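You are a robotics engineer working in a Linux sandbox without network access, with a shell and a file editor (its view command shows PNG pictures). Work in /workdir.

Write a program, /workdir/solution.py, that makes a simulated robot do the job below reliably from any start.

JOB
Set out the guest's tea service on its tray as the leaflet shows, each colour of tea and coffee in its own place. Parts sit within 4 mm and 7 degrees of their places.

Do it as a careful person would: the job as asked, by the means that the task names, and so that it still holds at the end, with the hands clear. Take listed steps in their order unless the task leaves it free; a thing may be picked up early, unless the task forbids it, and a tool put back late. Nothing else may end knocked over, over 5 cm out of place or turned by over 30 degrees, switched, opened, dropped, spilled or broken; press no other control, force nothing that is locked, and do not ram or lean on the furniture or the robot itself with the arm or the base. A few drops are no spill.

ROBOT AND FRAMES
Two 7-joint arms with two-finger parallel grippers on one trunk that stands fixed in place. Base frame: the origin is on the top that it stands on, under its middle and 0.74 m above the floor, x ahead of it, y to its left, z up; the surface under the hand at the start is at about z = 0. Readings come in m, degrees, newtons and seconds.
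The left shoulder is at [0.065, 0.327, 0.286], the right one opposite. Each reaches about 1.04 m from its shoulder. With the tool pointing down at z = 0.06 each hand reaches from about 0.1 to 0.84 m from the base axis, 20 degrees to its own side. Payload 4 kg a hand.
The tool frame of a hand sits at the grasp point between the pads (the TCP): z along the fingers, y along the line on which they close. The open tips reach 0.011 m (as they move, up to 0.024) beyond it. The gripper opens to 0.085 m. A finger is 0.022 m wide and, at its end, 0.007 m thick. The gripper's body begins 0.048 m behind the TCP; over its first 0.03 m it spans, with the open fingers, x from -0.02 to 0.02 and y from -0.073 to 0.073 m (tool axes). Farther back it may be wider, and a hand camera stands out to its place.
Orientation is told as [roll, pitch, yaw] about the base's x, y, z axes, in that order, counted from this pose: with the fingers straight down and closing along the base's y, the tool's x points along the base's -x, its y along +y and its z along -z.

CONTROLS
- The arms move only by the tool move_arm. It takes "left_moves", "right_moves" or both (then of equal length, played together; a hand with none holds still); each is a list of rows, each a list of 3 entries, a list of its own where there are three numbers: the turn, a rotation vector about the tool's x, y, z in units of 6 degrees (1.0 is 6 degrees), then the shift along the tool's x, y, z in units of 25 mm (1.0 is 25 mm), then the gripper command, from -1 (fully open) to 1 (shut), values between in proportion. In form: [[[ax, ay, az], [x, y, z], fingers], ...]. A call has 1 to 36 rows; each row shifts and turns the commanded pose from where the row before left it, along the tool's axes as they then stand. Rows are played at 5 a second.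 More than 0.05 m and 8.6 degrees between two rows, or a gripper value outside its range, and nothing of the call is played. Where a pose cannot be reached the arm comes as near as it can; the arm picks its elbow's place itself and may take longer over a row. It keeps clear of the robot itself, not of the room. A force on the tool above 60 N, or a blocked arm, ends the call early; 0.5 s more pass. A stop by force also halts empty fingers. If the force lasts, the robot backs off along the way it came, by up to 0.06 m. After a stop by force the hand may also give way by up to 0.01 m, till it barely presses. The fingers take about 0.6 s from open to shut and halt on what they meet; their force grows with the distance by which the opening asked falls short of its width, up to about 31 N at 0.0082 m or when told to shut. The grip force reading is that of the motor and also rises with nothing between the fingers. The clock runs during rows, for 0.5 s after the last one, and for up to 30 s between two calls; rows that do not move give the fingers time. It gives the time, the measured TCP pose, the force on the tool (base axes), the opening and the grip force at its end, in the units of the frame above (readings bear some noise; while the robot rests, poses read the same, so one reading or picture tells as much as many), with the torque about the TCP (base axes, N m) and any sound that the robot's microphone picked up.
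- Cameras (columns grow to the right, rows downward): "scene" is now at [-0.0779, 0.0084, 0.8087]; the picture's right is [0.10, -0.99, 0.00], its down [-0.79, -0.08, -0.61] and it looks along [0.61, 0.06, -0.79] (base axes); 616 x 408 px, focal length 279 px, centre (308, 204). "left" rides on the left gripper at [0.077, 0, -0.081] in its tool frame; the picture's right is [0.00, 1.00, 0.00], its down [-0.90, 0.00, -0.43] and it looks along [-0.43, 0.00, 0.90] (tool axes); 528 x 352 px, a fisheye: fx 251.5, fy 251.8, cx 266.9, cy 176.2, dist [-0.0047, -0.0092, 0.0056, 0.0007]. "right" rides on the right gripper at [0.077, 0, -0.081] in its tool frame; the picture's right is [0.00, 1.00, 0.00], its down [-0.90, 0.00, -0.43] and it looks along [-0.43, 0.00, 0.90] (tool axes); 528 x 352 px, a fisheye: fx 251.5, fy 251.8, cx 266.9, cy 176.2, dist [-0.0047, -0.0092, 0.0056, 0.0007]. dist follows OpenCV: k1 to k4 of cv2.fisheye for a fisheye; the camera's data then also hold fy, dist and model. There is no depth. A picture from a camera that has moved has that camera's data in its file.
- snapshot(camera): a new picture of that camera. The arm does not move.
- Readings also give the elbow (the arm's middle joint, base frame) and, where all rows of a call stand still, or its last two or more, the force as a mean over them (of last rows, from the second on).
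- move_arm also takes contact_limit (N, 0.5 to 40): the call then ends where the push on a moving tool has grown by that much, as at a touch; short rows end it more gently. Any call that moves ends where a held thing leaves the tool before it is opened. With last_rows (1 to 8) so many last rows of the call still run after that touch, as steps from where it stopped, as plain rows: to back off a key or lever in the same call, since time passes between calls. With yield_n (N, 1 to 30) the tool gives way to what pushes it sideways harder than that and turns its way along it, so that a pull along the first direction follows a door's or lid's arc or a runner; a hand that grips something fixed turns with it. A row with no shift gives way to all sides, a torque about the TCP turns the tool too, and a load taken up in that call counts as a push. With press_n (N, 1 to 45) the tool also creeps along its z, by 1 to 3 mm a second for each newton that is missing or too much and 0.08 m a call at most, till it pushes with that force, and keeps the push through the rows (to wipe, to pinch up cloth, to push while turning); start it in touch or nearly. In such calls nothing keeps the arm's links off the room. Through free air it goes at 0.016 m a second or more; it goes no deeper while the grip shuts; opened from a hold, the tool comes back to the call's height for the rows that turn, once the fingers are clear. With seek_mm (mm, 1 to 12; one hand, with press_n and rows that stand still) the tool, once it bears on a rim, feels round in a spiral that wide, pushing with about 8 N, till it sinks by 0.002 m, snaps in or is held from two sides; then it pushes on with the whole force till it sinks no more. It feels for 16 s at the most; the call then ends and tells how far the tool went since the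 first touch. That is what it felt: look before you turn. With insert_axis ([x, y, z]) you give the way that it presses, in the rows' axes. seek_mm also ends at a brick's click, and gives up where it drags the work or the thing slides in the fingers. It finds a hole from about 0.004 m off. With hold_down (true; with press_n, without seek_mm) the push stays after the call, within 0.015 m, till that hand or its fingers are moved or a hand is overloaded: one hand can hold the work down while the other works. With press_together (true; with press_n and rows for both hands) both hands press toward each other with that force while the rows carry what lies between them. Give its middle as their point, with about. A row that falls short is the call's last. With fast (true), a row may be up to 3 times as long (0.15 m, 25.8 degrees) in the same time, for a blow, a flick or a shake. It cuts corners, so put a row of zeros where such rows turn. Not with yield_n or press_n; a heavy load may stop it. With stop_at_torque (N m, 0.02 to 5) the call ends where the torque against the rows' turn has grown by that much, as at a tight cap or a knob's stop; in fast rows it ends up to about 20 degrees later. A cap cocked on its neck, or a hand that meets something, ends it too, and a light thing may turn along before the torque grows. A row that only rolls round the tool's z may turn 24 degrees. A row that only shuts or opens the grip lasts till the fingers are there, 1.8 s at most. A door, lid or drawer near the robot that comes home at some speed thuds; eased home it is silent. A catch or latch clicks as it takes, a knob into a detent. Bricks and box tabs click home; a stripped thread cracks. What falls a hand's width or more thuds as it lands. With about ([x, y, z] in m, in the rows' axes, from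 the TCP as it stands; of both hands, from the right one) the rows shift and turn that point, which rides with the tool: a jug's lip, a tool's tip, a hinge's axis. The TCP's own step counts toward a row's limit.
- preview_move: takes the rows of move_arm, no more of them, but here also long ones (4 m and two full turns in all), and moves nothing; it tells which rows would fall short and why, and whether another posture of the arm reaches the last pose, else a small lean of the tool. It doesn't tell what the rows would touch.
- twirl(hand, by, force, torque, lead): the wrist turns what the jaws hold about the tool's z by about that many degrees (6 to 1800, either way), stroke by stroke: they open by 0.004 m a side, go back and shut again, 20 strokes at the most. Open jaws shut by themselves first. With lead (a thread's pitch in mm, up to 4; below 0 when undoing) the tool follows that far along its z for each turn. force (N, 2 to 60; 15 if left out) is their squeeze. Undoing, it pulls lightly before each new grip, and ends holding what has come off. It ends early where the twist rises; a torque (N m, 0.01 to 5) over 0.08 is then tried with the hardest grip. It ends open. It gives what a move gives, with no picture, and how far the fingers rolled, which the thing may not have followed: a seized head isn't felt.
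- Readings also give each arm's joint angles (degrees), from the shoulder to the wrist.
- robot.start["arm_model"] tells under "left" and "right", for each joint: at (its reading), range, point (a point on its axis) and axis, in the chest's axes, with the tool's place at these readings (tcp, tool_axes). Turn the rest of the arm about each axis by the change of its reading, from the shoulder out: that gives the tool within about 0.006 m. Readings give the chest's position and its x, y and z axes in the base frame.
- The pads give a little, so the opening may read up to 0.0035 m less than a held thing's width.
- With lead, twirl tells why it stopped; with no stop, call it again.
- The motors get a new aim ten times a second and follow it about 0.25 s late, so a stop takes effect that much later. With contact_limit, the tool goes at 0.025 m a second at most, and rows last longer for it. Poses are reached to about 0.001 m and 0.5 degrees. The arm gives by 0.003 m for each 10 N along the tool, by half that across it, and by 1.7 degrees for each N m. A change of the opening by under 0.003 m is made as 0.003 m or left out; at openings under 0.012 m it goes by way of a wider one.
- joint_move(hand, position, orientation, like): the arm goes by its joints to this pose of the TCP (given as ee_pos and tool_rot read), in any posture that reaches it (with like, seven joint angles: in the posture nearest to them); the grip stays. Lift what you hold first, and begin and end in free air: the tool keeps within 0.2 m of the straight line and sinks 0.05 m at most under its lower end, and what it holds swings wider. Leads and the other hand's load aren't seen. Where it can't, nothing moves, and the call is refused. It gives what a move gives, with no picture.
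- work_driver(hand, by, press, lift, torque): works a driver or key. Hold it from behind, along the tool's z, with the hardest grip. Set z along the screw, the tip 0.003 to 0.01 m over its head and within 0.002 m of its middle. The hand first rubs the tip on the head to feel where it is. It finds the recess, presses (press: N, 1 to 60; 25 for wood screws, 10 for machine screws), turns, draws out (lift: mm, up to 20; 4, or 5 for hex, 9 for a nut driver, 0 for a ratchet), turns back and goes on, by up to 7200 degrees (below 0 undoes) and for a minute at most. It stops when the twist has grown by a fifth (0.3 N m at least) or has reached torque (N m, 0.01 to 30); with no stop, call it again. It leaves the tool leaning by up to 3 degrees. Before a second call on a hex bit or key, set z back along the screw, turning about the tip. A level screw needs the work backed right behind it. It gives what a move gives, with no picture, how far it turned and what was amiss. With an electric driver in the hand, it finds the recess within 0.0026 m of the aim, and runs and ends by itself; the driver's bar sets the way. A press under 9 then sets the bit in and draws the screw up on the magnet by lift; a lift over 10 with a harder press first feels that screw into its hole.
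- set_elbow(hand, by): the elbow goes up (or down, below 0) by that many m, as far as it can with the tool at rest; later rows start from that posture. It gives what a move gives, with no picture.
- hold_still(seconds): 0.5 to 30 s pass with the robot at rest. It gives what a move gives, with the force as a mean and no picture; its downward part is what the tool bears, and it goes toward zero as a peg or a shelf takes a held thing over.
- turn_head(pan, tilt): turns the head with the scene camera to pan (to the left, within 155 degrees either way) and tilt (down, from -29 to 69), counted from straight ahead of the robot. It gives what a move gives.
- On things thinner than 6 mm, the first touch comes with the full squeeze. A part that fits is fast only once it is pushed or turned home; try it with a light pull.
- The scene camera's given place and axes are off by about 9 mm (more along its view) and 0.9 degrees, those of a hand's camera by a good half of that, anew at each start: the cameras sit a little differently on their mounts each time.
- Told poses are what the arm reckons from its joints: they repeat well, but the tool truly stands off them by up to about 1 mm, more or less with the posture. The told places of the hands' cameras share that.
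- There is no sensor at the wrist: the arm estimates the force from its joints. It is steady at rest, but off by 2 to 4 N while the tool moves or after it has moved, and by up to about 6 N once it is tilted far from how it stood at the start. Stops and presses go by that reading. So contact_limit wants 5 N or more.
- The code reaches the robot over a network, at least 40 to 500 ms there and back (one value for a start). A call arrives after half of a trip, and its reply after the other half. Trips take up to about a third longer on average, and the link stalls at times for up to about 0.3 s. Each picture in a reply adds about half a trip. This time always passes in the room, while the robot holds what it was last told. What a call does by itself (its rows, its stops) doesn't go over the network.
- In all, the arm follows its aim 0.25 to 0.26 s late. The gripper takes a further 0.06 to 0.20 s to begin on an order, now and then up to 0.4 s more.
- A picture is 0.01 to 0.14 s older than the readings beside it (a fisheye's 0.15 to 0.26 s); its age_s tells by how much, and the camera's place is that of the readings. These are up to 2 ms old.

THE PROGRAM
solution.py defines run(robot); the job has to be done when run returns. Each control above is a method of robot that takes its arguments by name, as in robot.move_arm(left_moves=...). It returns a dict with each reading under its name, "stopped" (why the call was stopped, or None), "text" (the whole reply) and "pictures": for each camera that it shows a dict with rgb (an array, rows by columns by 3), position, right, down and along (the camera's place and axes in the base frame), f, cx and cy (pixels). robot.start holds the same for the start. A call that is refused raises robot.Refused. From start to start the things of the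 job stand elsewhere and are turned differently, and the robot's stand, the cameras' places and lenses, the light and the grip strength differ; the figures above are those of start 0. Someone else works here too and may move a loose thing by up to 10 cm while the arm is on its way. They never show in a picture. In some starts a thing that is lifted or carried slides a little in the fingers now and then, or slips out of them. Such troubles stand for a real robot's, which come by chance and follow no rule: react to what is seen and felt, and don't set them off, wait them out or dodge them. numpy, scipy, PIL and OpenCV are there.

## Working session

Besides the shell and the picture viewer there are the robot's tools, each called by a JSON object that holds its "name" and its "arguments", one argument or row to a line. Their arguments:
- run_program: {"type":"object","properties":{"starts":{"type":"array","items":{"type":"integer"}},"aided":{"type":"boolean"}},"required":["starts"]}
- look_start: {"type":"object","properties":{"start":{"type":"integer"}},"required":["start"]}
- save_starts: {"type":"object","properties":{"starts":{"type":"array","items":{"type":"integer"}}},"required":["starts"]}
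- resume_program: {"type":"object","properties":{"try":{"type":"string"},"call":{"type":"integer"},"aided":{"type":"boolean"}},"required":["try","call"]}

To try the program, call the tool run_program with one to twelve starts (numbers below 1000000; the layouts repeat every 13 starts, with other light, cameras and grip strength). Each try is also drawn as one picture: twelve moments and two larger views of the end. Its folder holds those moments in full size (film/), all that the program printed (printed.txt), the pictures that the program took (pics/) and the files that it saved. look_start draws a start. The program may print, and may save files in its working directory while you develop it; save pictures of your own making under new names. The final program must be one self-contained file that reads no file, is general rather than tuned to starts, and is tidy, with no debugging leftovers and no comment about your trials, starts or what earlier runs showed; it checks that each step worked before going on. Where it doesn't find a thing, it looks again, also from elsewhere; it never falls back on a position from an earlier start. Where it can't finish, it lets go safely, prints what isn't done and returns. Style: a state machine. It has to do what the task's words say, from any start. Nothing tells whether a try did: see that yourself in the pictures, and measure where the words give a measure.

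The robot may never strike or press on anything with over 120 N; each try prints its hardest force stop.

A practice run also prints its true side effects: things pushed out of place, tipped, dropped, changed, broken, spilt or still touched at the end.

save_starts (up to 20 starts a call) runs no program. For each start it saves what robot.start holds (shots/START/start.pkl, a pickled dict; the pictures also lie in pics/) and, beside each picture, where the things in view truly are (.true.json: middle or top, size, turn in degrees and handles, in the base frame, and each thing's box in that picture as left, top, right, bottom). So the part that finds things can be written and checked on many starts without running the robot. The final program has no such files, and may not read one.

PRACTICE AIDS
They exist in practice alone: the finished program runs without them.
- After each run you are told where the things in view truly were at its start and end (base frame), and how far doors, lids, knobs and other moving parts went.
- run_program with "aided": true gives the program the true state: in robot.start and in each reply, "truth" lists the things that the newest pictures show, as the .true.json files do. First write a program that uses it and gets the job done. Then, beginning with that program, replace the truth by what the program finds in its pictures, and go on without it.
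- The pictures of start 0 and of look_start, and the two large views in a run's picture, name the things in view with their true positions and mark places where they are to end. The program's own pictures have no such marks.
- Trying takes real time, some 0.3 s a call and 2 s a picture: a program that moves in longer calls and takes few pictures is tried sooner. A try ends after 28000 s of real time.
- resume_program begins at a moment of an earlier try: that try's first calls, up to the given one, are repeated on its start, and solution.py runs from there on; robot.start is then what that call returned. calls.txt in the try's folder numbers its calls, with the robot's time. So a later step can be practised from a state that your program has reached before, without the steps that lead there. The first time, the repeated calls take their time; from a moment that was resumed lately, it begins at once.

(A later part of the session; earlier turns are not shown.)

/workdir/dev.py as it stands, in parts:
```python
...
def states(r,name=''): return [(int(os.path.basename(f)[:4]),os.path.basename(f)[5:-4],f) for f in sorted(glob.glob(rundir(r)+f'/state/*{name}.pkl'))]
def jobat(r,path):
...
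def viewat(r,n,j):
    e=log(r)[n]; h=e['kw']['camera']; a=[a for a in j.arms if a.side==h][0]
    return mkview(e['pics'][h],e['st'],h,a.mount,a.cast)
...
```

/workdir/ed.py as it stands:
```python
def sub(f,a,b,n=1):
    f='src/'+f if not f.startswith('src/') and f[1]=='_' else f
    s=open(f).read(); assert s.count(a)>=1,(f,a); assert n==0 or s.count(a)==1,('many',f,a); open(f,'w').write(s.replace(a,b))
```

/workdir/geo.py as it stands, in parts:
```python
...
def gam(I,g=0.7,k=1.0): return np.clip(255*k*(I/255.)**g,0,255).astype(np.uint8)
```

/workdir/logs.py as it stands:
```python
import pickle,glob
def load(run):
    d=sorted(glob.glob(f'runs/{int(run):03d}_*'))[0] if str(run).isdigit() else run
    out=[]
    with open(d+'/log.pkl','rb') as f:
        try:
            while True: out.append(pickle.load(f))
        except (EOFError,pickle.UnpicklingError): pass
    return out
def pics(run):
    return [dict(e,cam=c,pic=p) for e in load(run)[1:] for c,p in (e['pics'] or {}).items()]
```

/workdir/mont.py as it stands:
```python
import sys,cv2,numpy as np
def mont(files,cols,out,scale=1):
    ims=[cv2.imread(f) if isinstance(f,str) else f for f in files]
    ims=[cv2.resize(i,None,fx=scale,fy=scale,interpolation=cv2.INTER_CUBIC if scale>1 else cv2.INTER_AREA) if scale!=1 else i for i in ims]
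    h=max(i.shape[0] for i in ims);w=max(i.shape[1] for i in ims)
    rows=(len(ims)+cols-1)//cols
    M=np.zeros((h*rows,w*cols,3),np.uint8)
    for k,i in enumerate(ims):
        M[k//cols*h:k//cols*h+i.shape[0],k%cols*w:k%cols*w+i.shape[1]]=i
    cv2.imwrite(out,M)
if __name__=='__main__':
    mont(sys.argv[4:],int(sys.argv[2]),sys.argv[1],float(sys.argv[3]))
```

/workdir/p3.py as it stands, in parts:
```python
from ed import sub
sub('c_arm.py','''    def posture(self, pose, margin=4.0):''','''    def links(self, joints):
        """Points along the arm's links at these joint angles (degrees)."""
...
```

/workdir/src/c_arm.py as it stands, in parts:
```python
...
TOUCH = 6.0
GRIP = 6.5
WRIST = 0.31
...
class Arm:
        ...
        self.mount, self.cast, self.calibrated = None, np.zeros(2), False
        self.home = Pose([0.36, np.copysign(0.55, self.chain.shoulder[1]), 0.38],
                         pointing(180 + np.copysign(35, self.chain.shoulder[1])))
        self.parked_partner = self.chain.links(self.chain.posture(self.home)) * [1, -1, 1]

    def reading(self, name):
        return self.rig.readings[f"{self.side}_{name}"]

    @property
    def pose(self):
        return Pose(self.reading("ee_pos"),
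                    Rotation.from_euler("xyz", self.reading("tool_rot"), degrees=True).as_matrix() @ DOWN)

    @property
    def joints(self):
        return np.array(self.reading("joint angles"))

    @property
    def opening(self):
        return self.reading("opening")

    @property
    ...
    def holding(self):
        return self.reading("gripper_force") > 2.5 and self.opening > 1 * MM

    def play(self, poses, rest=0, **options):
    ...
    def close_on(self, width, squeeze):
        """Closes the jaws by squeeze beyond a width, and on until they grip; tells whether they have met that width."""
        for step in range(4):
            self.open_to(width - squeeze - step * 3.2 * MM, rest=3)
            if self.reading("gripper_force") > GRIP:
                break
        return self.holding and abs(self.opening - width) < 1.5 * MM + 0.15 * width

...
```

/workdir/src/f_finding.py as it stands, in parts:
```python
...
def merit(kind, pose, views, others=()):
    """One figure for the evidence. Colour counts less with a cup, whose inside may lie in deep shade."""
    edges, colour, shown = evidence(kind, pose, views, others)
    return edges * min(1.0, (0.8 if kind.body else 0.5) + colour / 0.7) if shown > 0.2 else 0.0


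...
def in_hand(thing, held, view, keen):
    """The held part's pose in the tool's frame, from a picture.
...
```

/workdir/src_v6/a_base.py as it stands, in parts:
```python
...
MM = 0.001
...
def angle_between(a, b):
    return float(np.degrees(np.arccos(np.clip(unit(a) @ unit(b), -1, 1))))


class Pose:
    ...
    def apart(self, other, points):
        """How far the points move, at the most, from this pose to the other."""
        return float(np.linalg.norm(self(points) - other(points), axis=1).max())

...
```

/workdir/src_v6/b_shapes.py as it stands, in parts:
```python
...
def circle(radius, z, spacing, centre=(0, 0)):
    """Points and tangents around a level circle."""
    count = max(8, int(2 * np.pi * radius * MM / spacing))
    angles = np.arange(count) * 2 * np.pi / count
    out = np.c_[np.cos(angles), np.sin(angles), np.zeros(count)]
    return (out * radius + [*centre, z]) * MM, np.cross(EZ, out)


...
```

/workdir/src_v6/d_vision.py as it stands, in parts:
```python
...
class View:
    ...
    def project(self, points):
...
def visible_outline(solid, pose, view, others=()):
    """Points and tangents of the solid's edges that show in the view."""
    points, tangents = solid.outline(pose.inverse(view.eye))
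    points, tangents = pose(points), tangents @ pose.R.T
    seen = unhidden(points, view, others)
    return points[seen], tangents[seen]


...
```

```bash
cd /workdir && python3 - <<'E'
from ed import sub
sub('c_arm.py','''        return self.reading("gripper_force") > 2.5 and self.opening > 1 * MM
''','''        return self.opening > 1 * MM and (self.squeezing > 2.5 or self.opening - self.asked > 1.6 * MM)
''')
sub('c_arm.py','''            if self.reading("gripper_force") > GRIP:''','''            if self.squeezing > FIRM_GRIP:''')
sub('c_arm.py','GRIP = 6.5','FIRM_GRIP = 6.5')
sub('c_arm.py','''    @property
    def grip(self):''','''    @property
    def squeezing(self):
        return self.reading("gripper_force")

    @property
    def grip(self):''')
E
python3 calls.py runs/029_start75 226 258 | cut -c1-150; python3 calls.py runs/029_start75 338 362 | cut -c1-150; sed -n 60,100p dev.py
```

```text
226 snap left verify:teal capsule
227 move_ l 4  515.8 [0.5811, 0.5514, 0.2003] [-0.1, 0.1, -164.8] o 0.0853 0.1 F [-1.1, 0.2, -0.3]   
228 joint l 0  518.9 [0.5936, 0.9155, 0.2003] [0.2, 20.0, -150.0] o 0.0853 0.1 F [-1.1, 1.3, -0.4]   
229 move_ l 6  520.9 [0.5941, 0.9165, 0.0825] [0.2, 20.0, -150.0] o 0.0853 0.1 F [-0.6, 1.5, 0.1]   
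230 snap left approach:teal capsule
231 move_ l 6  523.2 [0.6347, 0.8472, 0.0819] [0.1, 20.0, -150.1] o 0.0853 0.0 F [-1.6, 0.7, -0.2]   
232 snap left approach:teal capsule
233 move_ l 3  526.0 [0.6266, 0.8888, 0.0818] [0.1, 20.0, -150.1] o 0.0424 0.1 F [-0.7, 0.6, -0.3]   
234 move_ l 2  527.2 [0.6273, 0.8892, 0.0767] [0.1, 20.0, -150.1] o 0.0424 0.1 F [-0.6, 1.5, 0.4]   
235 move_ l 12 {'contact_limit': 6.0} 530.4 [0.6272, 0.8892, 0.0369] [0.1, 20.0, -150.1] o 0.0424 0.1 F [-0.1, -0.1, -0.7]   
236 snap left grasp:teal capsule
237 move_ l 3  532.5 [0.6272, 0.8893, 0.0374] [0.1, 20.0, -150.1] o 0.0273 16.5 F [-0.2, -0.2, -0.4]   
238 move_ l 4  534.1 [0.6271, 0.8939, 0.0494] [0.1, 20.0, -150.1] o 0.0273 15.9 F [-1.7, -0.1, -2.7]   
239 move_ l 34  541.7 [0.5741, 0.6023, 0.0623] [-0.2, 20.1, -164.6] o 0.0273 15.4 F [0.5, 0.6, 1.2]   
240 snap left aim:teal capsule
241 move_ l 4  544.5 [0.5741, 0.6029, 0.0744] [-0.2, 20.0, -165.1] o 0.0273 16.2 F [-0.7, -0.8, -1.1]   
242 move_ l 3  545.9 [0.5715, 0.6028, 0.0726] [-0.1, 30.6, -165.0] o 0.0273 15.9 F [-0.6, 0.8, -0.2]   
243 move_ l 26  552.0 [0.6642, 0.8391, 0.0571] [0.1, 30.6, -149.9] o 0.0273 15.7 F [-1.7, 1.7, 0.7]   
244 snap left aim:teal capsule
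245 move_ l 2  553.8 [0.6642, 0.8392, 0.0573] [0.1, 30.6, -149.9] o 0.0273 15.8 F [-1.7, 1.7, 1.0]   
246 move_ l 23 {'contact_limit': 6.0} 558.3 [0.6652, 0.84, 0.0447] [-0.1, 30.7, -150.0] o 0.0273 15.9 F [-0.1, 0.5, 0.3]  stopped in row 19 (left hand
247 move_ l 5  560.0 [0.6625, 0.8378, 0.0566] [-0.1, 30.8, -150.0] o 0.0273 16.7 F [-0.3, 2.0, -0.9]   
248 snap left aim:teal capsule
249 move_ l 4  562.5 [0.6623, 0.8378, 0.0694] [-0.1, 30.8, -150.1] o 0.0273 15.6 F [-0.2, 1.5, -0.8]   
250 move_ l 7  564.6 [0.6647, 0.8388, 0.0647] [-0.1, 31.3, -150.1] o 0.0273 15.8 F [-0.5, 0.7, -0.4]   
251 snap left aim:teal capsule
252 move_ l 2  566.5 [0.6638, 0.8384, 0.0646] [-0.1, 31.3, -150.1] o 0.0273 15.9 F [-0.7, 1.5, 0.0]   
253 move_ l 23 {'contact_limit': 6.0} 571.8 [0.6646, 0.8384, 0.0447] [-0.3, 31.6, -150.1] o 0.0273 15.9 F [0.5, 0.8, 1.4]  stopped in row 23 (left han
254 move_ l 3  573.3 [0.6646, 0.8384, 0.0446] [-0.3, 31.6, -150.1] o 0.0384 0.1 F [0.8, 0.9, 0.9]   
255 move_ l 4  574.9 [0.6649, 0.8389, 0.0653] [-0.3, 31.7, -150.1] o 0.0384 0.1 F [-0.7, 0.5, -1.5]   
256 move_ l 3  576.2 [0.6644, 0.8387, 0.0995] [-0.3, 31.6, -150.1] o 0.0384 0.1 F [-2.2, 1.3, -1.6]   
257 move_ l 3  578.4 [0.6645, 0.8388, 0.0991] [-0.3, 31.6, -150.1] o 0.0853 0.0 F [-2.2, 1.2, -1.7]   
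258 snap left verify:teal capsule
338 snap left study:teal capsule
339 joint l 0  743.4 [0.6312, 0.8583, 0.2] [-0.2, 20.0, -135.2] o 0.0853 0.0 F [0.1, 0.0, -0.5]   
340 move_ l 6  745.4 [0.6314, 0.8581, 0.091] [-0.1, 20.1, -135.2] o 0.0853 0.0 F [-0.4, 0.6, 0.8]   
341 snap left approach:teal capsule
342 move_ l 6  747.7 [0.6881, 0.8018, 0.0913] [-0.2, 20.1, -135.2] o 0.0853 0.1 F [-1.5, 1.2, 0.0]   
343 snap left approach:teal capsule
344 move_ l 3  750.0 [0.6703, 0.8401, 0.0912] [0.2, 19.9, -135.2] o 0.0424 0.0 F [-0.5, 0.9, -2.3]   
345 move_ l 2  751.1 [0.6705, 0.8403, 0.0861] [0.2, 19.9, -135.2] o 0.0424 0.1 F [-2.1, -0.9, -1.0]   
346 move_ l 12 {'contact_limit': 6.0} 754.3 [0.6704, 0.8405, 0.0461] [0.2, 19.9, -135.1] o 0.0424 0.1 F [-1.8, 0.5, 0.6]   
347 snap left grasp:teal capsule
348 move_ l 3  756.3 [0.6706, 0.8406, 0.0466] [0.2, 19.9, -135.1] o 0.0273 17.4 F [-0.9, 0.2, 0.4]   
349 move_ l 3  757.8 [0.6708, 0.8406, 0.059] [0.2, 19.9, -135.1] o 0.0273 17.9 F [0.4, 2.3, -0.3]   
350 move_ l 30  764.7 [0.5748, 0.6006, 0.0625] [-0.2, 19.9, -150.0] o 0.0273 17.3 F [-0.2, 0.6, -0.3]   
351 snap left aim:teal capsule
352 move_ l 4  767.0 [0.5693, 0.5968, 0.0517] [-0.2, 30.6, -150.0] o 0.0273 17.8 F [-0.6, 1.1, -1.1]   
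353 move_ l 20 {'contact_limit': 6.0} 769.6 [0.5697, 0.5972, 0.0463] [-0.1, 31.0, -150.0] o 0.0273 17.7 F [0.9, 0.5, -0.6]  stopped in row 9 (left han
354 move_ l 3  770.9 [0.5694, 0.5974, 0.0517] [-0.1, 31.1, -150.0] o 0.0273 17.5 F [-2.0, 0.7, -1.5]   
355 snap left aim:teal capsule
356 move_ l 2  773.2 [0.5676, 0.5961, 0.0494] [-0.1, 31.0, -150.0] o 0.0273 17.0 F [-0.5, 1.0, -0.7]   
357 move_ l 20 {'contact_limit': 6.0} 775.4 [0.5675, 0.5961, 0.0453] [-0.1, 31.0, -150.0] o 0.0273 17.4 F [0.3, 1.6, 0.7]  stopped in row 8 (left hand
358 move_ l 3  776.8 [0.5681, 0.5966, 0.05] [-0.1, 31.1, -150.0] o 0.0273 17.3 F [-0.3, 2.0, -1.6]   
359 snap left aim:teal capsule
360 move_ l 2  778.8 [0.5697, 0.5976, 0.05] [-0.1, 31.1, -150.0] o 0.0273 17.9 F [-1.4, 1.3, -0.5]   
361 move_ l 20 {'contact_limit': 6.0} 781.1 [0.57, 0.5977, 0.045] [-0.1, 31.0, -150.0] o 0.0273 17.8 F [-1.2, 0.0, 1.0]  stopped in row 8 (left hand):
362 move_ l 3  782.4 [0.5689, 0.5969, 0.0491] [-0.1, 31.1, -150.0] o 0.0273 17.5 F [-1.9, 2.3, -1.0]   
    if j.table and not j.bystanders and int(rundir(r)[5:8])<20: j.bystanders=[Thing(k,j.tray@P) for k,P in zip(BYSTANDERS,(level(-.016,-.547,0),level(.162,-.501,0,95),level(.162,-.595,0)))]
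    if n: j.rig.readings.update(L[n]['st'])
    if int(rundir(r)[5:8])<18 and j.table:
        for a in j.arms: a.mount=Pose(*recal(r,j.tray)[a.side])
    return j
def viewat(r,n,j):
    e=log(r)[n]; h=e['kw']['camera']; a=[a for a in j.arms if a.side==h][0]
    return mkview(e['pics'][h],e['st'],h,a.mount,a.cast)
def snaps(r,a,b): return [e['n'] for e in log(r)[a+1:b+1] if e['call']=='snapshot']
def spans(r,name):
    out=[]
    for l in open(rundir(r)+'/trace.txt'):
        w=l.split(); a,b=map(int,w[0].split('-'))
        if w[3]==name: out.append((a,b,rundir(r)+f'/state/{a:04d}_{name}.pkl',l))
    return out
def recal(r,tray):
    c=rundir(r)+'/cal2.pkl'
    if not os.path.exists(c):
        a,b,_,_=spans(r,'survey')[0]; M={}
        for h in('left','right'):
            V=[mkview(log(r)[n]['pics'][h],log(r)[n]['st'],h) for n in snaps(r,a,b) if log(r)[n]['kw']['camera']==h]
            m,f=calibrate(V,_NOM,tray,False); M[h]=(m.p,m.R); print('recal',r,h,f.support,f.pose.p-tray.p)
        pickle.dump(M,open(c,'wb'))
    return pickle.load(open(c,'rb'))
def show(r,ns,items=lambda j,v:[],st=None,cols=3,scale=1.25,out='v/a.png'):
    ims=[]; S=states(r)
    for n in ns:
        f=st or [s for s in S if s[0]<n][-1][2]; j=jobat(r,f); v=viewat(r,n,j); I=draw(v,items(j,v),scale); cv2.putText(I,str(n),(5,20),0,.7,(0,0,255),2); ims.append(I)
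    while len(ims)%cols: ims.append(ims[0]*0)
    cv2.imwrite(out,np.vstack([np.hstack(ims[i:i+cols]) for i in range(0,len(ims),cols)]))
def planinfo(r,f):
    j=jobat(r,f); p=j.plan; th=p.thing; T=th.pose@p.grip; G=p.goal@p.grip
    d=lambda P:f'{P.p.round(3)} z{P.R[:,2].round(2)} x{P.R[:,0].round(2)}'
    print(os.path.basename(f),p.arm.side,'cost',round(p.cost,1),'open',p.taking,p.leaving,'place',bool(p.place),'\n  part',d(th.pose),'\n  goal',d(p.goal),'\n  tool',d(T),'\n  toolgoal',d(G),'\n  grip',(p.grip.p/MM).round(),p.grip.R[:,2].round(2),p.grip.R[:,1].round(2))
```

```bash
cd /workdir && cat > t77.py <<'E'
# t77.py RUN n ... : held part in AIM pictures: before (green) and after (red) in_hand
from dev import *
r=sys.argv[1]; ims=[]
for n in map(int,sys.argv[2:]):
    f=[s for s in states(r,'aim') if s[0]<n][-1][2]; j=jobat(r,f); v=viewat(r,n,j); t=j.plan.thing; S=t.kind.solid
    before=j.held; after=in_hand(t,before,v,keen=j.misses==1)
    P=v.tool@before; c=v.project(P(S.middle)); size=380; s=size/110
    im=cv2.warpAffine(gam(v.picture['rgb'][:,:,::-1],.55),np.array([[s,0,size/2-c[0]*s],[0,s,size/2-c[1]*s]]),(size,size),flags=cv2.INTER_CUBIC); raw=im.copy()
    for H,col in((before,(0,255,0)),(after,(0,0,255))):
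        for q in (v.project(visible_outline(S,v.tool@H,v)[0])-c)*s+size/2: cv2.circle(im,tuple(int(round(a)) for a in q),1,col,-1)
    cv2.putText(im,str(n),(5,20),0,.7,(0,0,255),2); ims+=[raw,im]
    print(n,'moved',round(after.apart(before,S.skin)/MM,1),'turn',round(angle_between(after.R[:,2],before.R[:,2]),1),'merit',round(merit(t.kind,v.tool@before,[v]),2),round(merit(t.kind,v.tool@after,[v]),2))
while len(ims)%4: ims.append(ims[0]*0)
cv2.imwrite('v/a.png',np.vstack([np.hstack(ims[i:i+4]) for i in range(0,len(ims),4)]))
E
python3 t77.py 029_start75 240 244 351 355
```

```text
240 moved 12.5 turn 10.6 merit 0.55 0.81
244 moved 0.1 turn 0.0 merit 0.74 0.73
351 moved 12.6 turn 10.8 merit 0.52 0.81
355 moved 1.7 turn 0.1 merit 0.75 0.76
```

View /workdir/v/a.png

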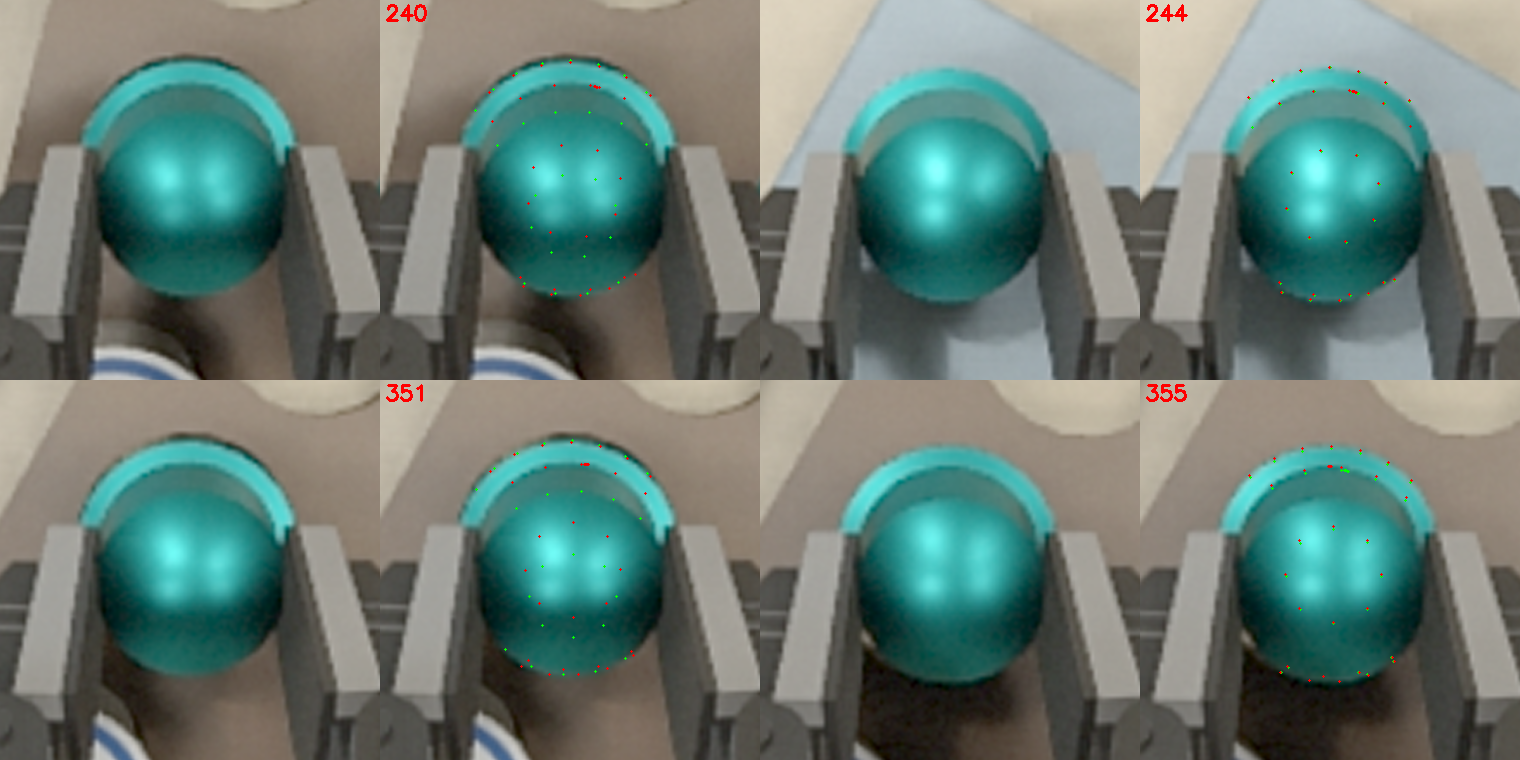

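```bash
cd /workdir && cat src/b_shapes.py | sed -n 1,241p
```

```text
# --------------------------------------------------------------------------- shapes (given in mm)

def strokes(corners, spacing):
    """Points and tangents along the lines between pairs of corners."""
    points, tangents = [], []
    for a, b in corners:
        a, b = np.array(a, float) * MM, np.array(b, float) * MM
        count = max(1, int(np.linalg.norm(b - a) / spacing + 0.37))
        points.append(a + (b - a) * ((np.arange(count) + 0.5) / count)[:, None])
        tangents.append(np.tile(unit(b - a), (count, 1)))
    return np.vstack(points), np.vstack(tangents)


def circle(radius, z, spacing, centre=(0, 0)):
    """Points and tangents around a level circle."""
    count = max(8, int(2 * np.pi * radius * MM / spacing))
    angles = np.arange(count) * 2 * np.pi / count
    out = np.c_[np.cos(angles), np.sin(angles), np.zeros(count)]
    return (out * radius + [*centre, z]) * MM, np.cross(EZ, out)


class Block:
    """A box between two corners; marks are lines that are printed on it."""

    def __init__(self, low, high, marks=()):
        self.middle = (np.array(low) + high) / 2 * MM
        self.half = (np.array(high) - low) / 2 * MM
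        corners = list(itertools.product(*zip(low, high)))
        borders = [(corners[i], corners[i | bit]) for i in range(8) for bit in (1, 2, 4) if not i & bit]
        self.skin, self.lines = strokes(borders, 5 * MM)[0], strokes([*borders, *marks], 5 * MM)

    def distance(self, points):
        d = np.abs(points - self.middle) - self.half
        return np.linalg.norm(np.maximum(d, 0), axis=-1) + np.minimum(d.max(axis=-1), 0)

    def edges(self, eye):
        return self.lines


class Lathe:
    """A solid of revolution: a profile of (radius, height) from axis to axis.

    Its rings show as edges; its walls, and the bend between two of them, show only in outline."""

    def __init__(self, profile, rings, walls, bend=None):
        profile = np.array(profile, float)
        self.start, self.step = profile[:-1] * MM, np.diff(profile, axis=0) * MM
        rings = [circle(*(profile[r] if isinstance(r, int) else r), 4.5 * MM) for r in rings]
        self.rings = [np.vstack(part) for part in zip(*rings)]
        self.skin = np.vstack([circle(r, z, 6 * MM)[0] for r, z in profile if r])
        self.walls = strokes([(profile[i], profile[i + 1]) for i in walls], 4 * MM) if walls else None
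        self.bend = bend and (*circle(*profile[bend], 4.5 * MM), self.step[bend - 1:bend + 1])

    def distance(self, points):
        r, z = np.hypot(points[..., 0], points[..., 1])[..., None], points[..., 2:]
        a, b = r - self.start[:, 0], z - self.start[:, 1]
        dr, dz = self.step.T
        s = np.clip((a * dr + b * dz) / (dr * dr + dz * dz), 0, 1)
        size = np.sqrt(((a - s * dr) ** 2 + (b - s * dz) ** 2).min(axis=-1))
        crossings = ((b >= 0) != (b >= dz)) & ((b * dr - a * dz) * dz > 0)
        return np.where(crossings.sum(axis=-1) % 2, -size, size)

    def edges(self, eye):
        if self.walls is None:
            return self.rings
        (r, z), (dr, dz) = self.walls[0].T, self.walls[1].T
        cosine = (r + dr / dz * (eye[2] - z)) / max(np.hypot(eye[0], eye[1]), 1e-6)
        points, tangents = [self.rings[0]], [self.rings[1]]
        for side in (-1, 1):
            angle = np.arctan2(eye[1], eye[0]) + side * np.arccos(np.clip(cosine, -1, 1))
            c, s, real = np.cos(angle), np.sin(angle), np.abs(cosine) < 0.95
            points.append(np.c_[r * c, r * s, z][real])
            tangents.append(np.c_[dr * c, dr * s, dz][real])
        if self.bend:
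            ring, along, slopes = self.bend
            below, above = (((eye - ring) * (dz * np.cross(along, EZ) - dr * EZ)).sum(axis=1) for dr, dz in slopes)
            points.append(ring[below * above < 0])
            tangents.append(along[below * above < 0])
        return np.vstack(points), np.vstack(tangents)


class Tube:
    """A bent rod."""

    def __init__(self, path, radius):
        self.points, self.tangents = strokes(zip(path[:-1], path[1:]), 2.5 * MM)
        self.radius = radius * MM
        self.skin = np.vstack([self.edges(eye)[0] for eye in (EX, EY)])

    def distance(self, points):
        return np.linalg.norm(points[..., None, :] - self.points, axis=-1).min(axis=-1) - self.radius

    def edges(self, eye):
        side = unit(np.cross(self.tangents, eye - self.points)) * self.radius
        return np.vstack([self.points + side, self.points - side]), np.vstack([self.tangents] * 2)


class Slabs:
    """A convex outline in (y, z), counterclockwise, drawn out between two values of x and mirrored across y = 0."""

    def __init__(self, span, outline, spacing):
        self.span, outline = np.array(span) * MM, np.array(outline, float)
        self.normals = unit(np.roll(outline, -1, axis=0) - outline)[:, ::-1] * [1, -1]
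        self.offsets = (self.normals * outline).sum(axis=1) * MM
        self.corners = np.array([[(x, side * y, z) for x in span for y, z in outline] for side in (-1, 1)]) * MM
        n = len(outline)
        pairs = [(i, i + n) for i in range(n)] + [(k + i, k + (i + 1) % n) for k in (0, n) for i in range(n)]
        lines = [(half[i] / MM, half[j] / MM) for half in self.corners for i, j in pairs]
        self.skin = np.vstack([strokes(lines, spacing * MM)[0], *self.corners])

    def distance(self, points):
        flat = (np.c_[np.abs(points[:, 1]), points[:, 2]] @ self.normals.T - self.offsets).max(axis=1)
        along = np.maximum(self.span[0] - points[:, 0], points[:, 0] - self.span[1])
        return np.where((flat > 0) & (along > 0), np.hypot(flat, along), np.maximum(flat, along))


class Solid:
    """A union of pieces in one frame; its colour is judged at the points of its core."""

    two_toned = False

    def __init__(self, *pieces, core=None):
        self.pieces = pieces
        self.skin = np.vstack([piece.skin for piece in pieces])
        self.middle = (self.skin.min(axis=0) + self.skin.max(axis=0)) / 2
        self.reach = np.linalg.norm(self.skin - self.middle, axis=1).max()
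        spread = self.skin[np.linspace(0, len(self.skin) - 1, 40).astype(int)] - self.middle
        self.core = self.middle + spread * np.resize([0.25, 0.5, 0.75], 40)[:, None] if core is None else core

    def distance(self, points):
        return np.min([piece.distance(points) for piece in self.pieces], axis=0)

    def edges(self, eye):
        return [np.vstack(part) for part in zip(*(piece.edges(eye) for piece in self.pieces))]

    def hides(self, points, eye, slack=0.5 * MM):
        """Which of the points lie behind the solid, seen from eye."""
        ray = unit(eye - points)
        along = ((self.middle - points) * ray).sum(axis=1)
        miss = np.linalg.norm(points + along[:, None] * ray - self.middle, axis=1)
        hidden = np.zeros(len(points), bool)
        live = np.flatnonzero(miss < self.reach)
        depth = np.maximum(along - self.reach, 1.2 * MM)
        for _ in range(14):
            if not live.size:
                break
            gap = self.distance(points[live] + depth[live, None] * ray[live])
            hidden[live] = gap < -slack
            depth[live] += np.maximum(gap + 1.2 * MM, 0.3 * depth[live].clip(max=8 * MM))
            live = live[(gap >= -slack) & (depth[live] < along[live] + self.reach)]
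        return hidden

    def outline(self, eye):
        """Points and tangents of the edges that can be seen from eye."""
        points, tangents = self.edges(eye)
        seen = ~self.hides(points, eye)
        return points[seen], tangents[seen]


# The tray's frame: origin under its middle, x toward the guest (the saucers' side), y toward the tea box's side.
FLOOR, FRONT_DECK, REAR_DECK, BOX_TOP = 9.0, 15.0, 27.0, 34.0
BOX = (-71.0, 108.0)
CARD_SLOT = (-80.0, 10.0)
SAUCER_POCKETS = [(66.0, -108.0), (66.0, 2.0)]
BOTTLE_POCKETS = [(-75.0, -128.0), (-75.0, -62.0)]
CAPSULE_ROWS = {"milk pot": 4.0, "teal capsule": 52.0, "gold capsule": 100.0}
CAPSULE_COLUMNS = (86.0, 139.0)


class Tray(Solid):
    """The tray. Its outline runs so that, seen from above, the darker side of each edge is on the right."""

    two_toned = True

    def __init__(self):
        x, y = BOX
        walls = [Block((x + a, y + b, 0), (x + c, y + d, BOX_TOP)) for a, b, c, d in
                 [(-52, -52, -45, 52), (45, -52, 52, 52), (-52, -52, 52, -45), (-52, 45, 52, 52)]]
        super().__init__(Block((-130, -170, 0), (130, 170, FLOOR)), Block((-19, -170, 0), (130, 170, FRONT_DECK)),
                         Block((-130, -170, 0), (-19, 51, REAR_DECK)), *walls)
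        self.walls = Solid(*walls)
        pockets = [(centre, 29.0, FRONT_DECK) for centre in SAUCER_POCKETS]
        pockets += [(centre, 25.9, REAR_DECK) for centre in BOTTLE_POCKETS]
        pockets += [((row, column), 16.2 if name == "milk pot" else 19.2, FRONT_DECK)
                    for name, row in CAPSULE_ROWS.items() for column in CAPSULE_COLUMNS]
        self.rims = [np.vstack(part) for part in zip(*(circle(r, z, 5 * MM, centre) for centre, r, z in pockets))]
        u, v = CARD_SLOT
        cheeks = [Block((u + a, v - 31, 0), (u + a + 40, v + 31, REAR_DECK)) for a in (-42.6, 2.6)]
        self.cover = Solid(*walls, *cheeks)
        self.slot = strokes([((u + 2.6 * s, v + 28 * s, REAR_DECK), (u + 2.6 * s, v - 28 * s, REAR_DECK)) for s in (-1, 1)]
                            + [((u - s, v + 31 * s, REAR_DECK), (u + s, v + 31 * s, REAR_DECK)) for s in (-1, 1)], 4 * MM)
        self.borders = strokes([((130, 165, FRONT_DECK), (130, -165, FRONT_DECK)),
                                ((125, -170, FRONT_DECK), (-12, -170, FRONT_DECK)),
                                ((-25, -170, REAR_DECK), (-125, -170, REAR_DECK)),
                                ((-130, -165, REAR_DECK), (-130, 45, REAR_DECK)),
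                                ((-12, 170, FRONT_DECK), (125, 170, FRONT_DECK))], 10 * MM)
        corners = [np.array([x + a, y + b, BOX_TOP]) for a, b in ((45, 45), (45, -45), (-45, -45), (-45, 45))]
        self.lips = strokes([(a + (b - a) * s, a + (b - a) * (s + 0.36))
                             for a, b in zip(corners, corners[1:] + corners[:1]) for s in (0.08, 0.56)], 4 * MM)

    def outline(self, eye):
        def facing(edge):
            return (unit(eye - edge[0]) * np.cross(edge[1], EZ)).sum(axis=1)

        floors = (np.c_[self.rims[0][:, :2], np.full(len(self.rims[0]), FLOOR * MM)], self.rims[1])
        chosen = [(self.rims, facing(self.rims) > 0.05), (floors, facing(self.rims) < -0.15),
                  (self.slot, slice(None)), (self.borders, facing(self.borders) > 0.03),
                  (self.lips, facing(self.lips) > 0.12)]
        points, tangents = (np.vstack([edge[k][keep] for edge, keep in chosen]) for k in (0, 1))
        seen = points[:, 2] > (BOX_TOP - 1) * MM
        seen[~seen] = ~self.walls.hides(points[~seen], eye, slack=0.0)
        return points[seen], tangents[seen]


TRAY = Tray()

LOWER_DIVIDER = Solid(Block((-48.5, -1.5, 0), (48.5, 1.5, 32)))
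UPPER_DIVIDER = Solid(Block((-48.5, -1.5, 0), (48.5, 1.5, 40)))
CARD = Solid(Block((-30, -2, 0), (30, 2, 85)))
LABELS = [np.array([(19, -16, z), (19, 16, z)]) @ about(EZ, yaw) for z in (18, 35.7) for yaw in (0, 90, 180, 270)]
CARTON = Solid(Block((-19, -19, 0), (19, 19, 50), LABELS))
CAPSULE = Solid(Lathe([(0, 0), (18.1, 0), (18.1, 1), (14.9, 1), (13.4, 22.8), (5.8, 28.5), (0, 28.5)],
                      rings=[2, 4, 5], walls=[3, 4]))
MILK_POT = Solid(Lathe([(0, 0), (13.6, 0), (16.3, 25), (18.4, 25), (18.4, 26), (0, 26)],
                       rings=[1, 4, (16.3, 26), (13.8, 26)], walls=[1]))
BOTTLE = Solid(Lathe([(0, 0), (25.2, 0), (25.2, 85), (12.1, 113), (12.1, 119), (14.5, 119), (14.5, 132), (0, 132)],
                     rings=[1, 5, 6, (25.2, 32.5), (25.2, 73)], walls=[1, 2, 5]))
SAUCER = Solid(Lathe([(0, 0), (28, 0), (28, 8.3), (52.2, 17), (52.2, 20), (19.9, 12), (19.9, 9), (0, 9)],
                     rings=[4, 5], walls=[]))
CUP_BODY = Solid(Lathe([(0, 0), (17.6, 0), (26.3, 15), (29.2, 56), (26.1, 56), (23.3, 16), (15, 4), (0, 4)],
                       rings=[1, 3, 4], walls=[1, 2], bend=2))
HANDLE = Solid(Tube([(27, 0, 47), (37, 0, 47), (42, 0, 41), (42, 0, 27), (37, 0, 21), (25, 0, 21)], 3))
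CUP = Solid(*CUP_BODY.pieces, *HANDLE.pieces)
CASE = Solid(Block((-120, -85, 0), (120, 85, 60)))
BOOKLET = Solid(Block((-26, -8, 0), (26, 8, 81)), core=strokes([((-22, 0, 81), (22, 0, 81))], 3 * MM)[0])
BEAKER = Solid(Lathe([(0, 0), (26, 0), (25.5, 77), (0, 77)], rings=[1, 2], walls=[1]), core=circle(14, 77, 6 * MM)[0])
HOLDER = Solid(Block((-22, -7, 0), (22, 7, 10)))
LEAFLET = Solid(Block((-297, -216, -1), (0, 216, 0)))
LEAFLET_STAND = Solid(Block((-305, -224, -15), (5, 224, 5)))
MAT = 9 * MM
```

```bash
cd /workdir && cat src/d_vision.py
```

```text
# --------------------------------------------------------------------------- pictures

TONES = np.array([[1 / 3, 1.4, -0.6], [1 / 3, -1.4, -0.6], [1 / 3, 0.0, 1.2]], np.float32)
POCKET_HUE = np.array([0.065, -0.115])


@dataclass(frozen=True)
class Hue:
    """A colour: its palest and deepest tint as (log r/g, log b/g), and the spread about them.

    light: the brightness, as a share of a picture's usual one, that rules the colour out, and that fully suits it."""

    pale: tuple
    deep: tuple
    spread: float
    light: tuple = (-1.0, 0.0)


WHITE = Hue((0.0, 0.02), (0.0, -0.02), 0.028, light=(0.3, 0.55))


def doubled(normals):
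    """Directions with their angles doubled, so that opposite ones agree."""
    return np.c_[normals[:, 0] ** 2 - normals[:, 1] ** 2, 2 * normals[:, 0] * normals[:, 1]]


def told_camera(picture):
    """A camera's pose as its picture tells it: x to the right, y down, z along the view."""
    axes = np.array([picture[name] for name in ("right", "down", "along")], float)
    return Pose(picture["position"], Rotation.from_matrix(axes.T).as_matrix())


class View:
    """A picture of a hand camera. That rides on the arm's tool, so its pose is taken from there."""

    def __init__(self, picture, arm):
        rgb = np.asarray(picture["rgb"], np.float32)
        self.focal = np.array([picture["f"], picture.get("fy", picture["f"])])
        self.centre = np.array([picture["cx"], picture["cy"]])
        self.dist = picture["dist"] if picture.get("model") == "fisheye" else None
        self.tool, self.opening, self.cast = arm.pose, arm.opening, arm.cast
        self.tones = cv2.GaussianBlur(rgb, (0, 0), 0.7) @ TONES
        self.place(self.tool @ arm.mount, rough=not arm.calibrated)
        dx, dy = (cv2.Sobel(self.tones, cv2.CV_32F, *order) / 8 for order in ((1, 0), (0, 1)))
        energy = (dx * dx + dy * dy).sum(axis=2)
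        grain = float(np.sqrt(np.median(energy[60:260, 120:400])))
        floor = (1.5 * grain + 0.015 * self.tones[..., 0]) ** 2
        flow = np.dstack([(dx * dx - dy * dy).sum(axis=2), 2 * (dx * dy).sum(axis=2)])
        self.flow = cv2.GaussianBlur(flow / (energy + floor)[..., None], (0, 0), 0.8)
        soft = cv2.GaussianBlur(rgb, (0, 0), 1.2)
        logs = np.log(soft + 6)
        self.chroma, self.glare = logs[..., ::2] - logs[..., 1:2], soft.min(axis=2) > 225

    def likeness(self, hue, cells=...):
        """How like the hue the pixels are, from 0 to 1."""
        pale, deep, cast, (poor, good) = np.float32([hue.pale, hue.deep, self.cast, hue.light])
        apart = (self.chroma[cells] - cast) * ~self.glare[cells][..., None] - pale
        apart -= np.clip(apart @ (deep - pale) / np.sum((deep - pale) ** 2), 0, 1)[..., None] * (deep - pale)
        light = self.tones[..., 0][cells] / self.usual_light
        return (np.exp(-0.5 * (apart[..., 0] ** 2 + apart[..., 1] ** 2) / hue.spread ** 2)
                * np.clip((light - poor) / (good - poor), 0, 1))

    def place(self, camera, rough=False):
        """Sets the camera's pose, and with it the pixels that the fingers and the picture's border block."""
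        self.eye, self.axes = camera.p, camera.R.T
        height, width = self.tones.shape[:2]
        blocked = np.ones((height, width), np.uint8)
        blocked[4:-4, 4:-4] = 0
        if self.dist is not None:
            rows, columns = np.ogrid[:height, :width]
            blocked[np.hypot(columns - self.centre[0], rows - self.centre[1]) > self.focal[0]] = 1
        fingers, size = np.zeros_like(blocked), 37 if rough else 9
        for slabs in hand(round(self.opening / MM)).pieces[:4]:
            for corners in self.project(self.tool(slabs.corners)):
                cv2.fillConvexPoly(fingers, cv2.convexHull(corners.round().astype(np.int32)), 1)
        self.blocked = (blocked | cv2.dilate(fingers, np.ones((size, size), np.uint8))).astype(bool)
        self.usual_light = np.median(self.tones[..., 0][~self.blocked])

    def softened(self):
        """The view with wider edges, which a rough guess of an outline still meets."""
        view = copy.copy(self)
        view.flow = cv2.GaussianBlur(self.flow, (0, 0), 1.8)
        return view

    def project(self, points):
        local = (np.asarray(points) - self.eye) @ self.axes.T
        if self.dist is None:
            return self.centre + self.focal * local[..., :2] / np.maximum(local[..., 2:], 1e-3)
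        side = np.maximum(np.hypot(local[..., 0], local[..., 1]), 1e-12)
        angle = np.arctan2(side, local[..., 2]).clip(max=1.4)
        bent = angle * np.polyval([*self.dist[::-1], 1.0], angle * angle)
        return self.centre + self.focal * local[..., :2] * (bent / side)[..., None]

    def cells(self, pixels):
        """Row and column of each pixel, kept inside the picture."""
        height, width = self.blocked.shape
        return ((pixels[..., 1] + 0.5).astype(int).clip(0, height - 1),
                (pixels[..., 0] + 0.5).astype(int).clip(0, width - 1))

    def sees(self, points):
        return ~self.blocked[self.cells(self.project(points))]

    def trace(self, points, tangents):
        """Where edge points show, their normals there, and the pixels they move across per metre of shift."""
        pixels = self.project(points)
        slopes = (self.project(points[:, None] + 1e-5 * np.eye(3)) - pixels[:, None]) / 1e-5
        normals = unit(np.einsum("nk,nki->ni", tangents, slopes))[:, ::-1] * [-1, 1]
        return pixels, normals, np.einsum("nki,ni->nk", slopes, normals)

    def nearest_edges(self, pixels, normals, span, two_toned=False, masked=True):
        """The offset along each normal to the best edge within span pixels, and whether there is one.

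        With two_toned, only edges count that get darker along the normal; with masked, none on the fingers."""
        steps = np.arange(-span - 1.5, span + 1.6, 0.5)
        grid = (pixels[:, None] + normals[:, None] * steps[:, None]).astype(np.float32)
        tones = cv2.remap(self.tones, grid[..., 0], grid[..., 1], cv2.INTER_CUBIC)
        change = tones[:, :-2] - tones[:, 2:]
        strength = change[..., 0] if two_toned else np.linalg.norm(change, axis=2)
        before, here, after = strength[:, :-2], strength[:, 1:-1], strength[:, 2:]
        steps, grid = steps[2:-2], grid[:, 2:-2]
        cells = self.cells(grid)
        aligned = (self.flow[cells] * doubled(normals)[:, None]).sum(axis=2)
        merit = (np.sqrt(here.clip(0)) * (here >= before) * (here > after) * (aligned > 0.25)
                 * ~(self.blocked[cells] & masked) * np.exp(-0.8 * (steps / span) ** 2))
        best, rows = merit.argmax(axis=1), np.arange(len(pixels))
        a, b, c = before[rows, best], here[rows, best], after[rows, best]
        return steps[best] + 0.25 * (a - c) / np.minimum(a - 2 * b + c, -1e-9), merit[rows, best] > 0


def unhidden(points, view, others):
    """Which of the points neither the fingers nor the others (pairs of solid and pose) hide."""
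    seen = view.sees(points)
    for other, place in others:
        inverse = place.inverse
        seen[seen] = ~other.hides(inverse(points[seen]), inverse(view.eye), slack=-1 * MM)
    return seen


def visible_outline(solid, pose, view, others=()):
    """Points and tangents of the solid's edges that show in the view."""
    points, tangents = solid.outline(pose.inverse(view.eye))
    points, tangents = pose(points), tangents @ pose.R.T
    seen = unhidden(points, view, others)
    return points[seen], tangents[seen]


def agreement(solid, pose, view, shifts, most=70):
    """For each shift of the pose: the summed agreement of outline and picture, and how much of the outline shows."""
    points, tangents = solid.outline(pose.inverse(view.eye))
    pick = np.linspace(0, len(points) - 1, min(most, len(points))).astype(int)
    points, tangents = pose(points[pick]), tangents[pick] @ pose.R.T
    _, normals, _ = view.trace(points, tangents)
    results = []
    for first in range(0, len(shifts), 500):
        cells = view.cells(view.project(points + shifts[first:first + 500, None]))
        seen = ~view.blocked[cells]
        fits = (view.flow[cells] * doubled(normals)).sum(axis=2)
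        results.append([(fits * seen).mean(axis=1), seen.mean(axis=1)])
    return np.hstack(results)


def grid(half_x, half_y, step, heights=(0.0,)):
    xs, ys = (np.arange(-int(half / step), int(half / step) + 1) * step for half in (half_x, half_y))
    return np.array(list(itertools.product(xs, ys, heights)))


def robust_solve(J, offsets, scale, stiffness, drift, weights=1.0):
    """The step that best explains the offsets (pixels), held back toward where the unknowns began."""
    step = np.zeros(J.shape[1])
    for _ in range(5):
        w = weights / (1 + ((offsets - J @ step) / scale) ** 2)
        step = np.linalg.solve((J.T * w) @ J + np.diag(stiffness), (J.T * w) @ offsets - stiffness * drift)
    return step


@dataclass
class Fit:
    pose: Pose
    support: float
    count: int


def align(solid, pose, views, slack, spans=(4, 2.5, 1.5, 1.5), others=(), axes=np.eye(3), pivot=None, focus=None):
    """Moves the solid until its outline lies on the pictures' edges.

    slack tells how freely it may shift along (mm) and turn about (degrees) the given axes, through pivot.
    With focus, edges near that point count most."""
    slack = np.maximum(np.r_[np.array(slack[:3]) * MM, np.radians(slack[3:])], 1e-7)
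    pivot = pose(solid.middle) if pivot is None else pivot
    drift, support, count = np.zeros(6), 0.0, 0
    for span in spans:
        rows, offsets, weights, count = [], [], [], 0
        for view in views:
            points, tangents = visible_outline(solid, pose, view, others)
            if len(points) < 5:
                continue
            pixels, normals, slopes = view.trace(points, tangents)
            offset, found = view.nearest_edges(pixels, normals, span, solid.two_toned)
            rows.append(np.c_[slopes @ axes, np.cross(points - pivot, slopes) @ axes][found])
            offsets.append(offset[found])
            distance = np.linalg.norm(points[found] - focus, axis=1) if focus is not None else 0 * offset[found]
            weights.append(1 / (1 + (distance / 0.07) ** 2))
            count += len(points)
        if not rows or sum(map(len, rows)) < 8:
            return Fit(pose, 0.0, count)
        J, offsets = np.vstack(rows), np.concatenate(offsets)
        step = robust_solve(J, offsets, max(0.5, span / 3), 1 / slack ** 2, drift, np.concatenate(weights))
        support = float((np.abs(offsets - J @ step) < 1.0).sum() / count)
        pose = pose.turned(axes @ step[3:], pivot).shifted(axes @ step[:3])
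        pivot, drift = pivot + axes @ step[:3], drift + step
    return Fit(pose, support, count)


def seek_tray(views, near, reach, spread):
    """The level pose, within reach (m, x and y) and spread (degrees) of near, at which the tray shows best."""
    distance = min(np.linalg.norm(view.eye - near.p) for view in views)
    shifts, guesses = grid(*reach, 0.003 + 0.004 * distance), []
    for yaw in range(-spread, spread + 1, 2 if distance < 0.6 else 4):
        pose = level(*near.p, near.yaw + yaw)
        scores = np.mean([agreement(TRAY, pose, view, shifts, 150)[0] for view in views], axis=0)
        guesses.append((scores.max(), pose.shifted(shifts[scores.argmax()])))
    return max(guesses, key=lambda pair: pair[0])


def calibrate(views, mount, tray, known):
    """Refines a hand camera's pose in the tool's frame from pictures of the tray and the open pads.

    The tray's pose is refined with it, unless that is known."""
    drift = np.zeros(9)
    stiffness = 1 / np.r_[[8 * MM] * 3, [0.015] * 3, [0.05 * MM if known else 1.0] * 3] ** 2
    for span, on_pads in ((12, 0), (12, 0), (9, 0), (7, 0), (5, 0), (3, 0), (3, 6), (3, 4), (2, 2.5), (1.5, 2), (1.5, 1.5)):
        rows, offsets, count = [], [], 0
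        for view in views:
            outlines = [(*visible_outline(TRAY, tray, view), span, True),
                        (view.tool(PAD_EDGES[0]), PAD_EDGES[1] @ view.tool.R.T, on_pads, False)]
            for points, tangents, reach, of_tray in outlines:
                if len(points) < 5 or not reach:
                    continue
                pixels, normals, slopes = view.trace(points, tangents)
                offset, found = view.nearest_edges(pixels, normals, reach, True, masked=of_tray)
                moved = np.c_[slopes[:, :2], np.cross(points - tray.p, slopes)[:, 2]] * of_tray
                rows.append(np.c_[-slopes @ view.axes.T, -np.cross(points - view.eye, slopes) @ view.axes.T, moved][found])
                offsets.append(offset[found])
                count += len(points)
        if count < 100:
            return mount, Fit(tray, 0.0, count)
        J, offsets = np.vstack(rows), np.concatenate(offsets)
        step = robust_solve(J, offsets, max(0.5, span / 4, on_pads / 3), stiffness, drift)
        mount, drift = mount @ Pose(step[:3], turn(step[3:6])), drift + step
        tray = tray.turned(step[8] * EZ, tray.p).shifted([*step[6:8], 0])
        for view in views:
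            view.place(view.tool @ mount)
    return mount, Fit(tray, float((np.abs(offsets - J @ step) < 1.0).sum() / count), count)


def colour_cast(views, tray):
    """A camera's colour cast, from the pale floors of the tray's pockets."""
    centres = SAUCER_POCKETS + [(row, column) for row in CAPSULE_ROWS.values() for column in CAPSULE_COLUMNS]
    points = tray(np.vstack([circle(6, FLOOR, MM, centre)[0] for centre in centres]))
    samples = [view.chroma[view.cells(view.project(points[view.sees(points)]))] for view in views]
    return np.median(np.vstack(samples), axis=0) - POCKET_HUE
```

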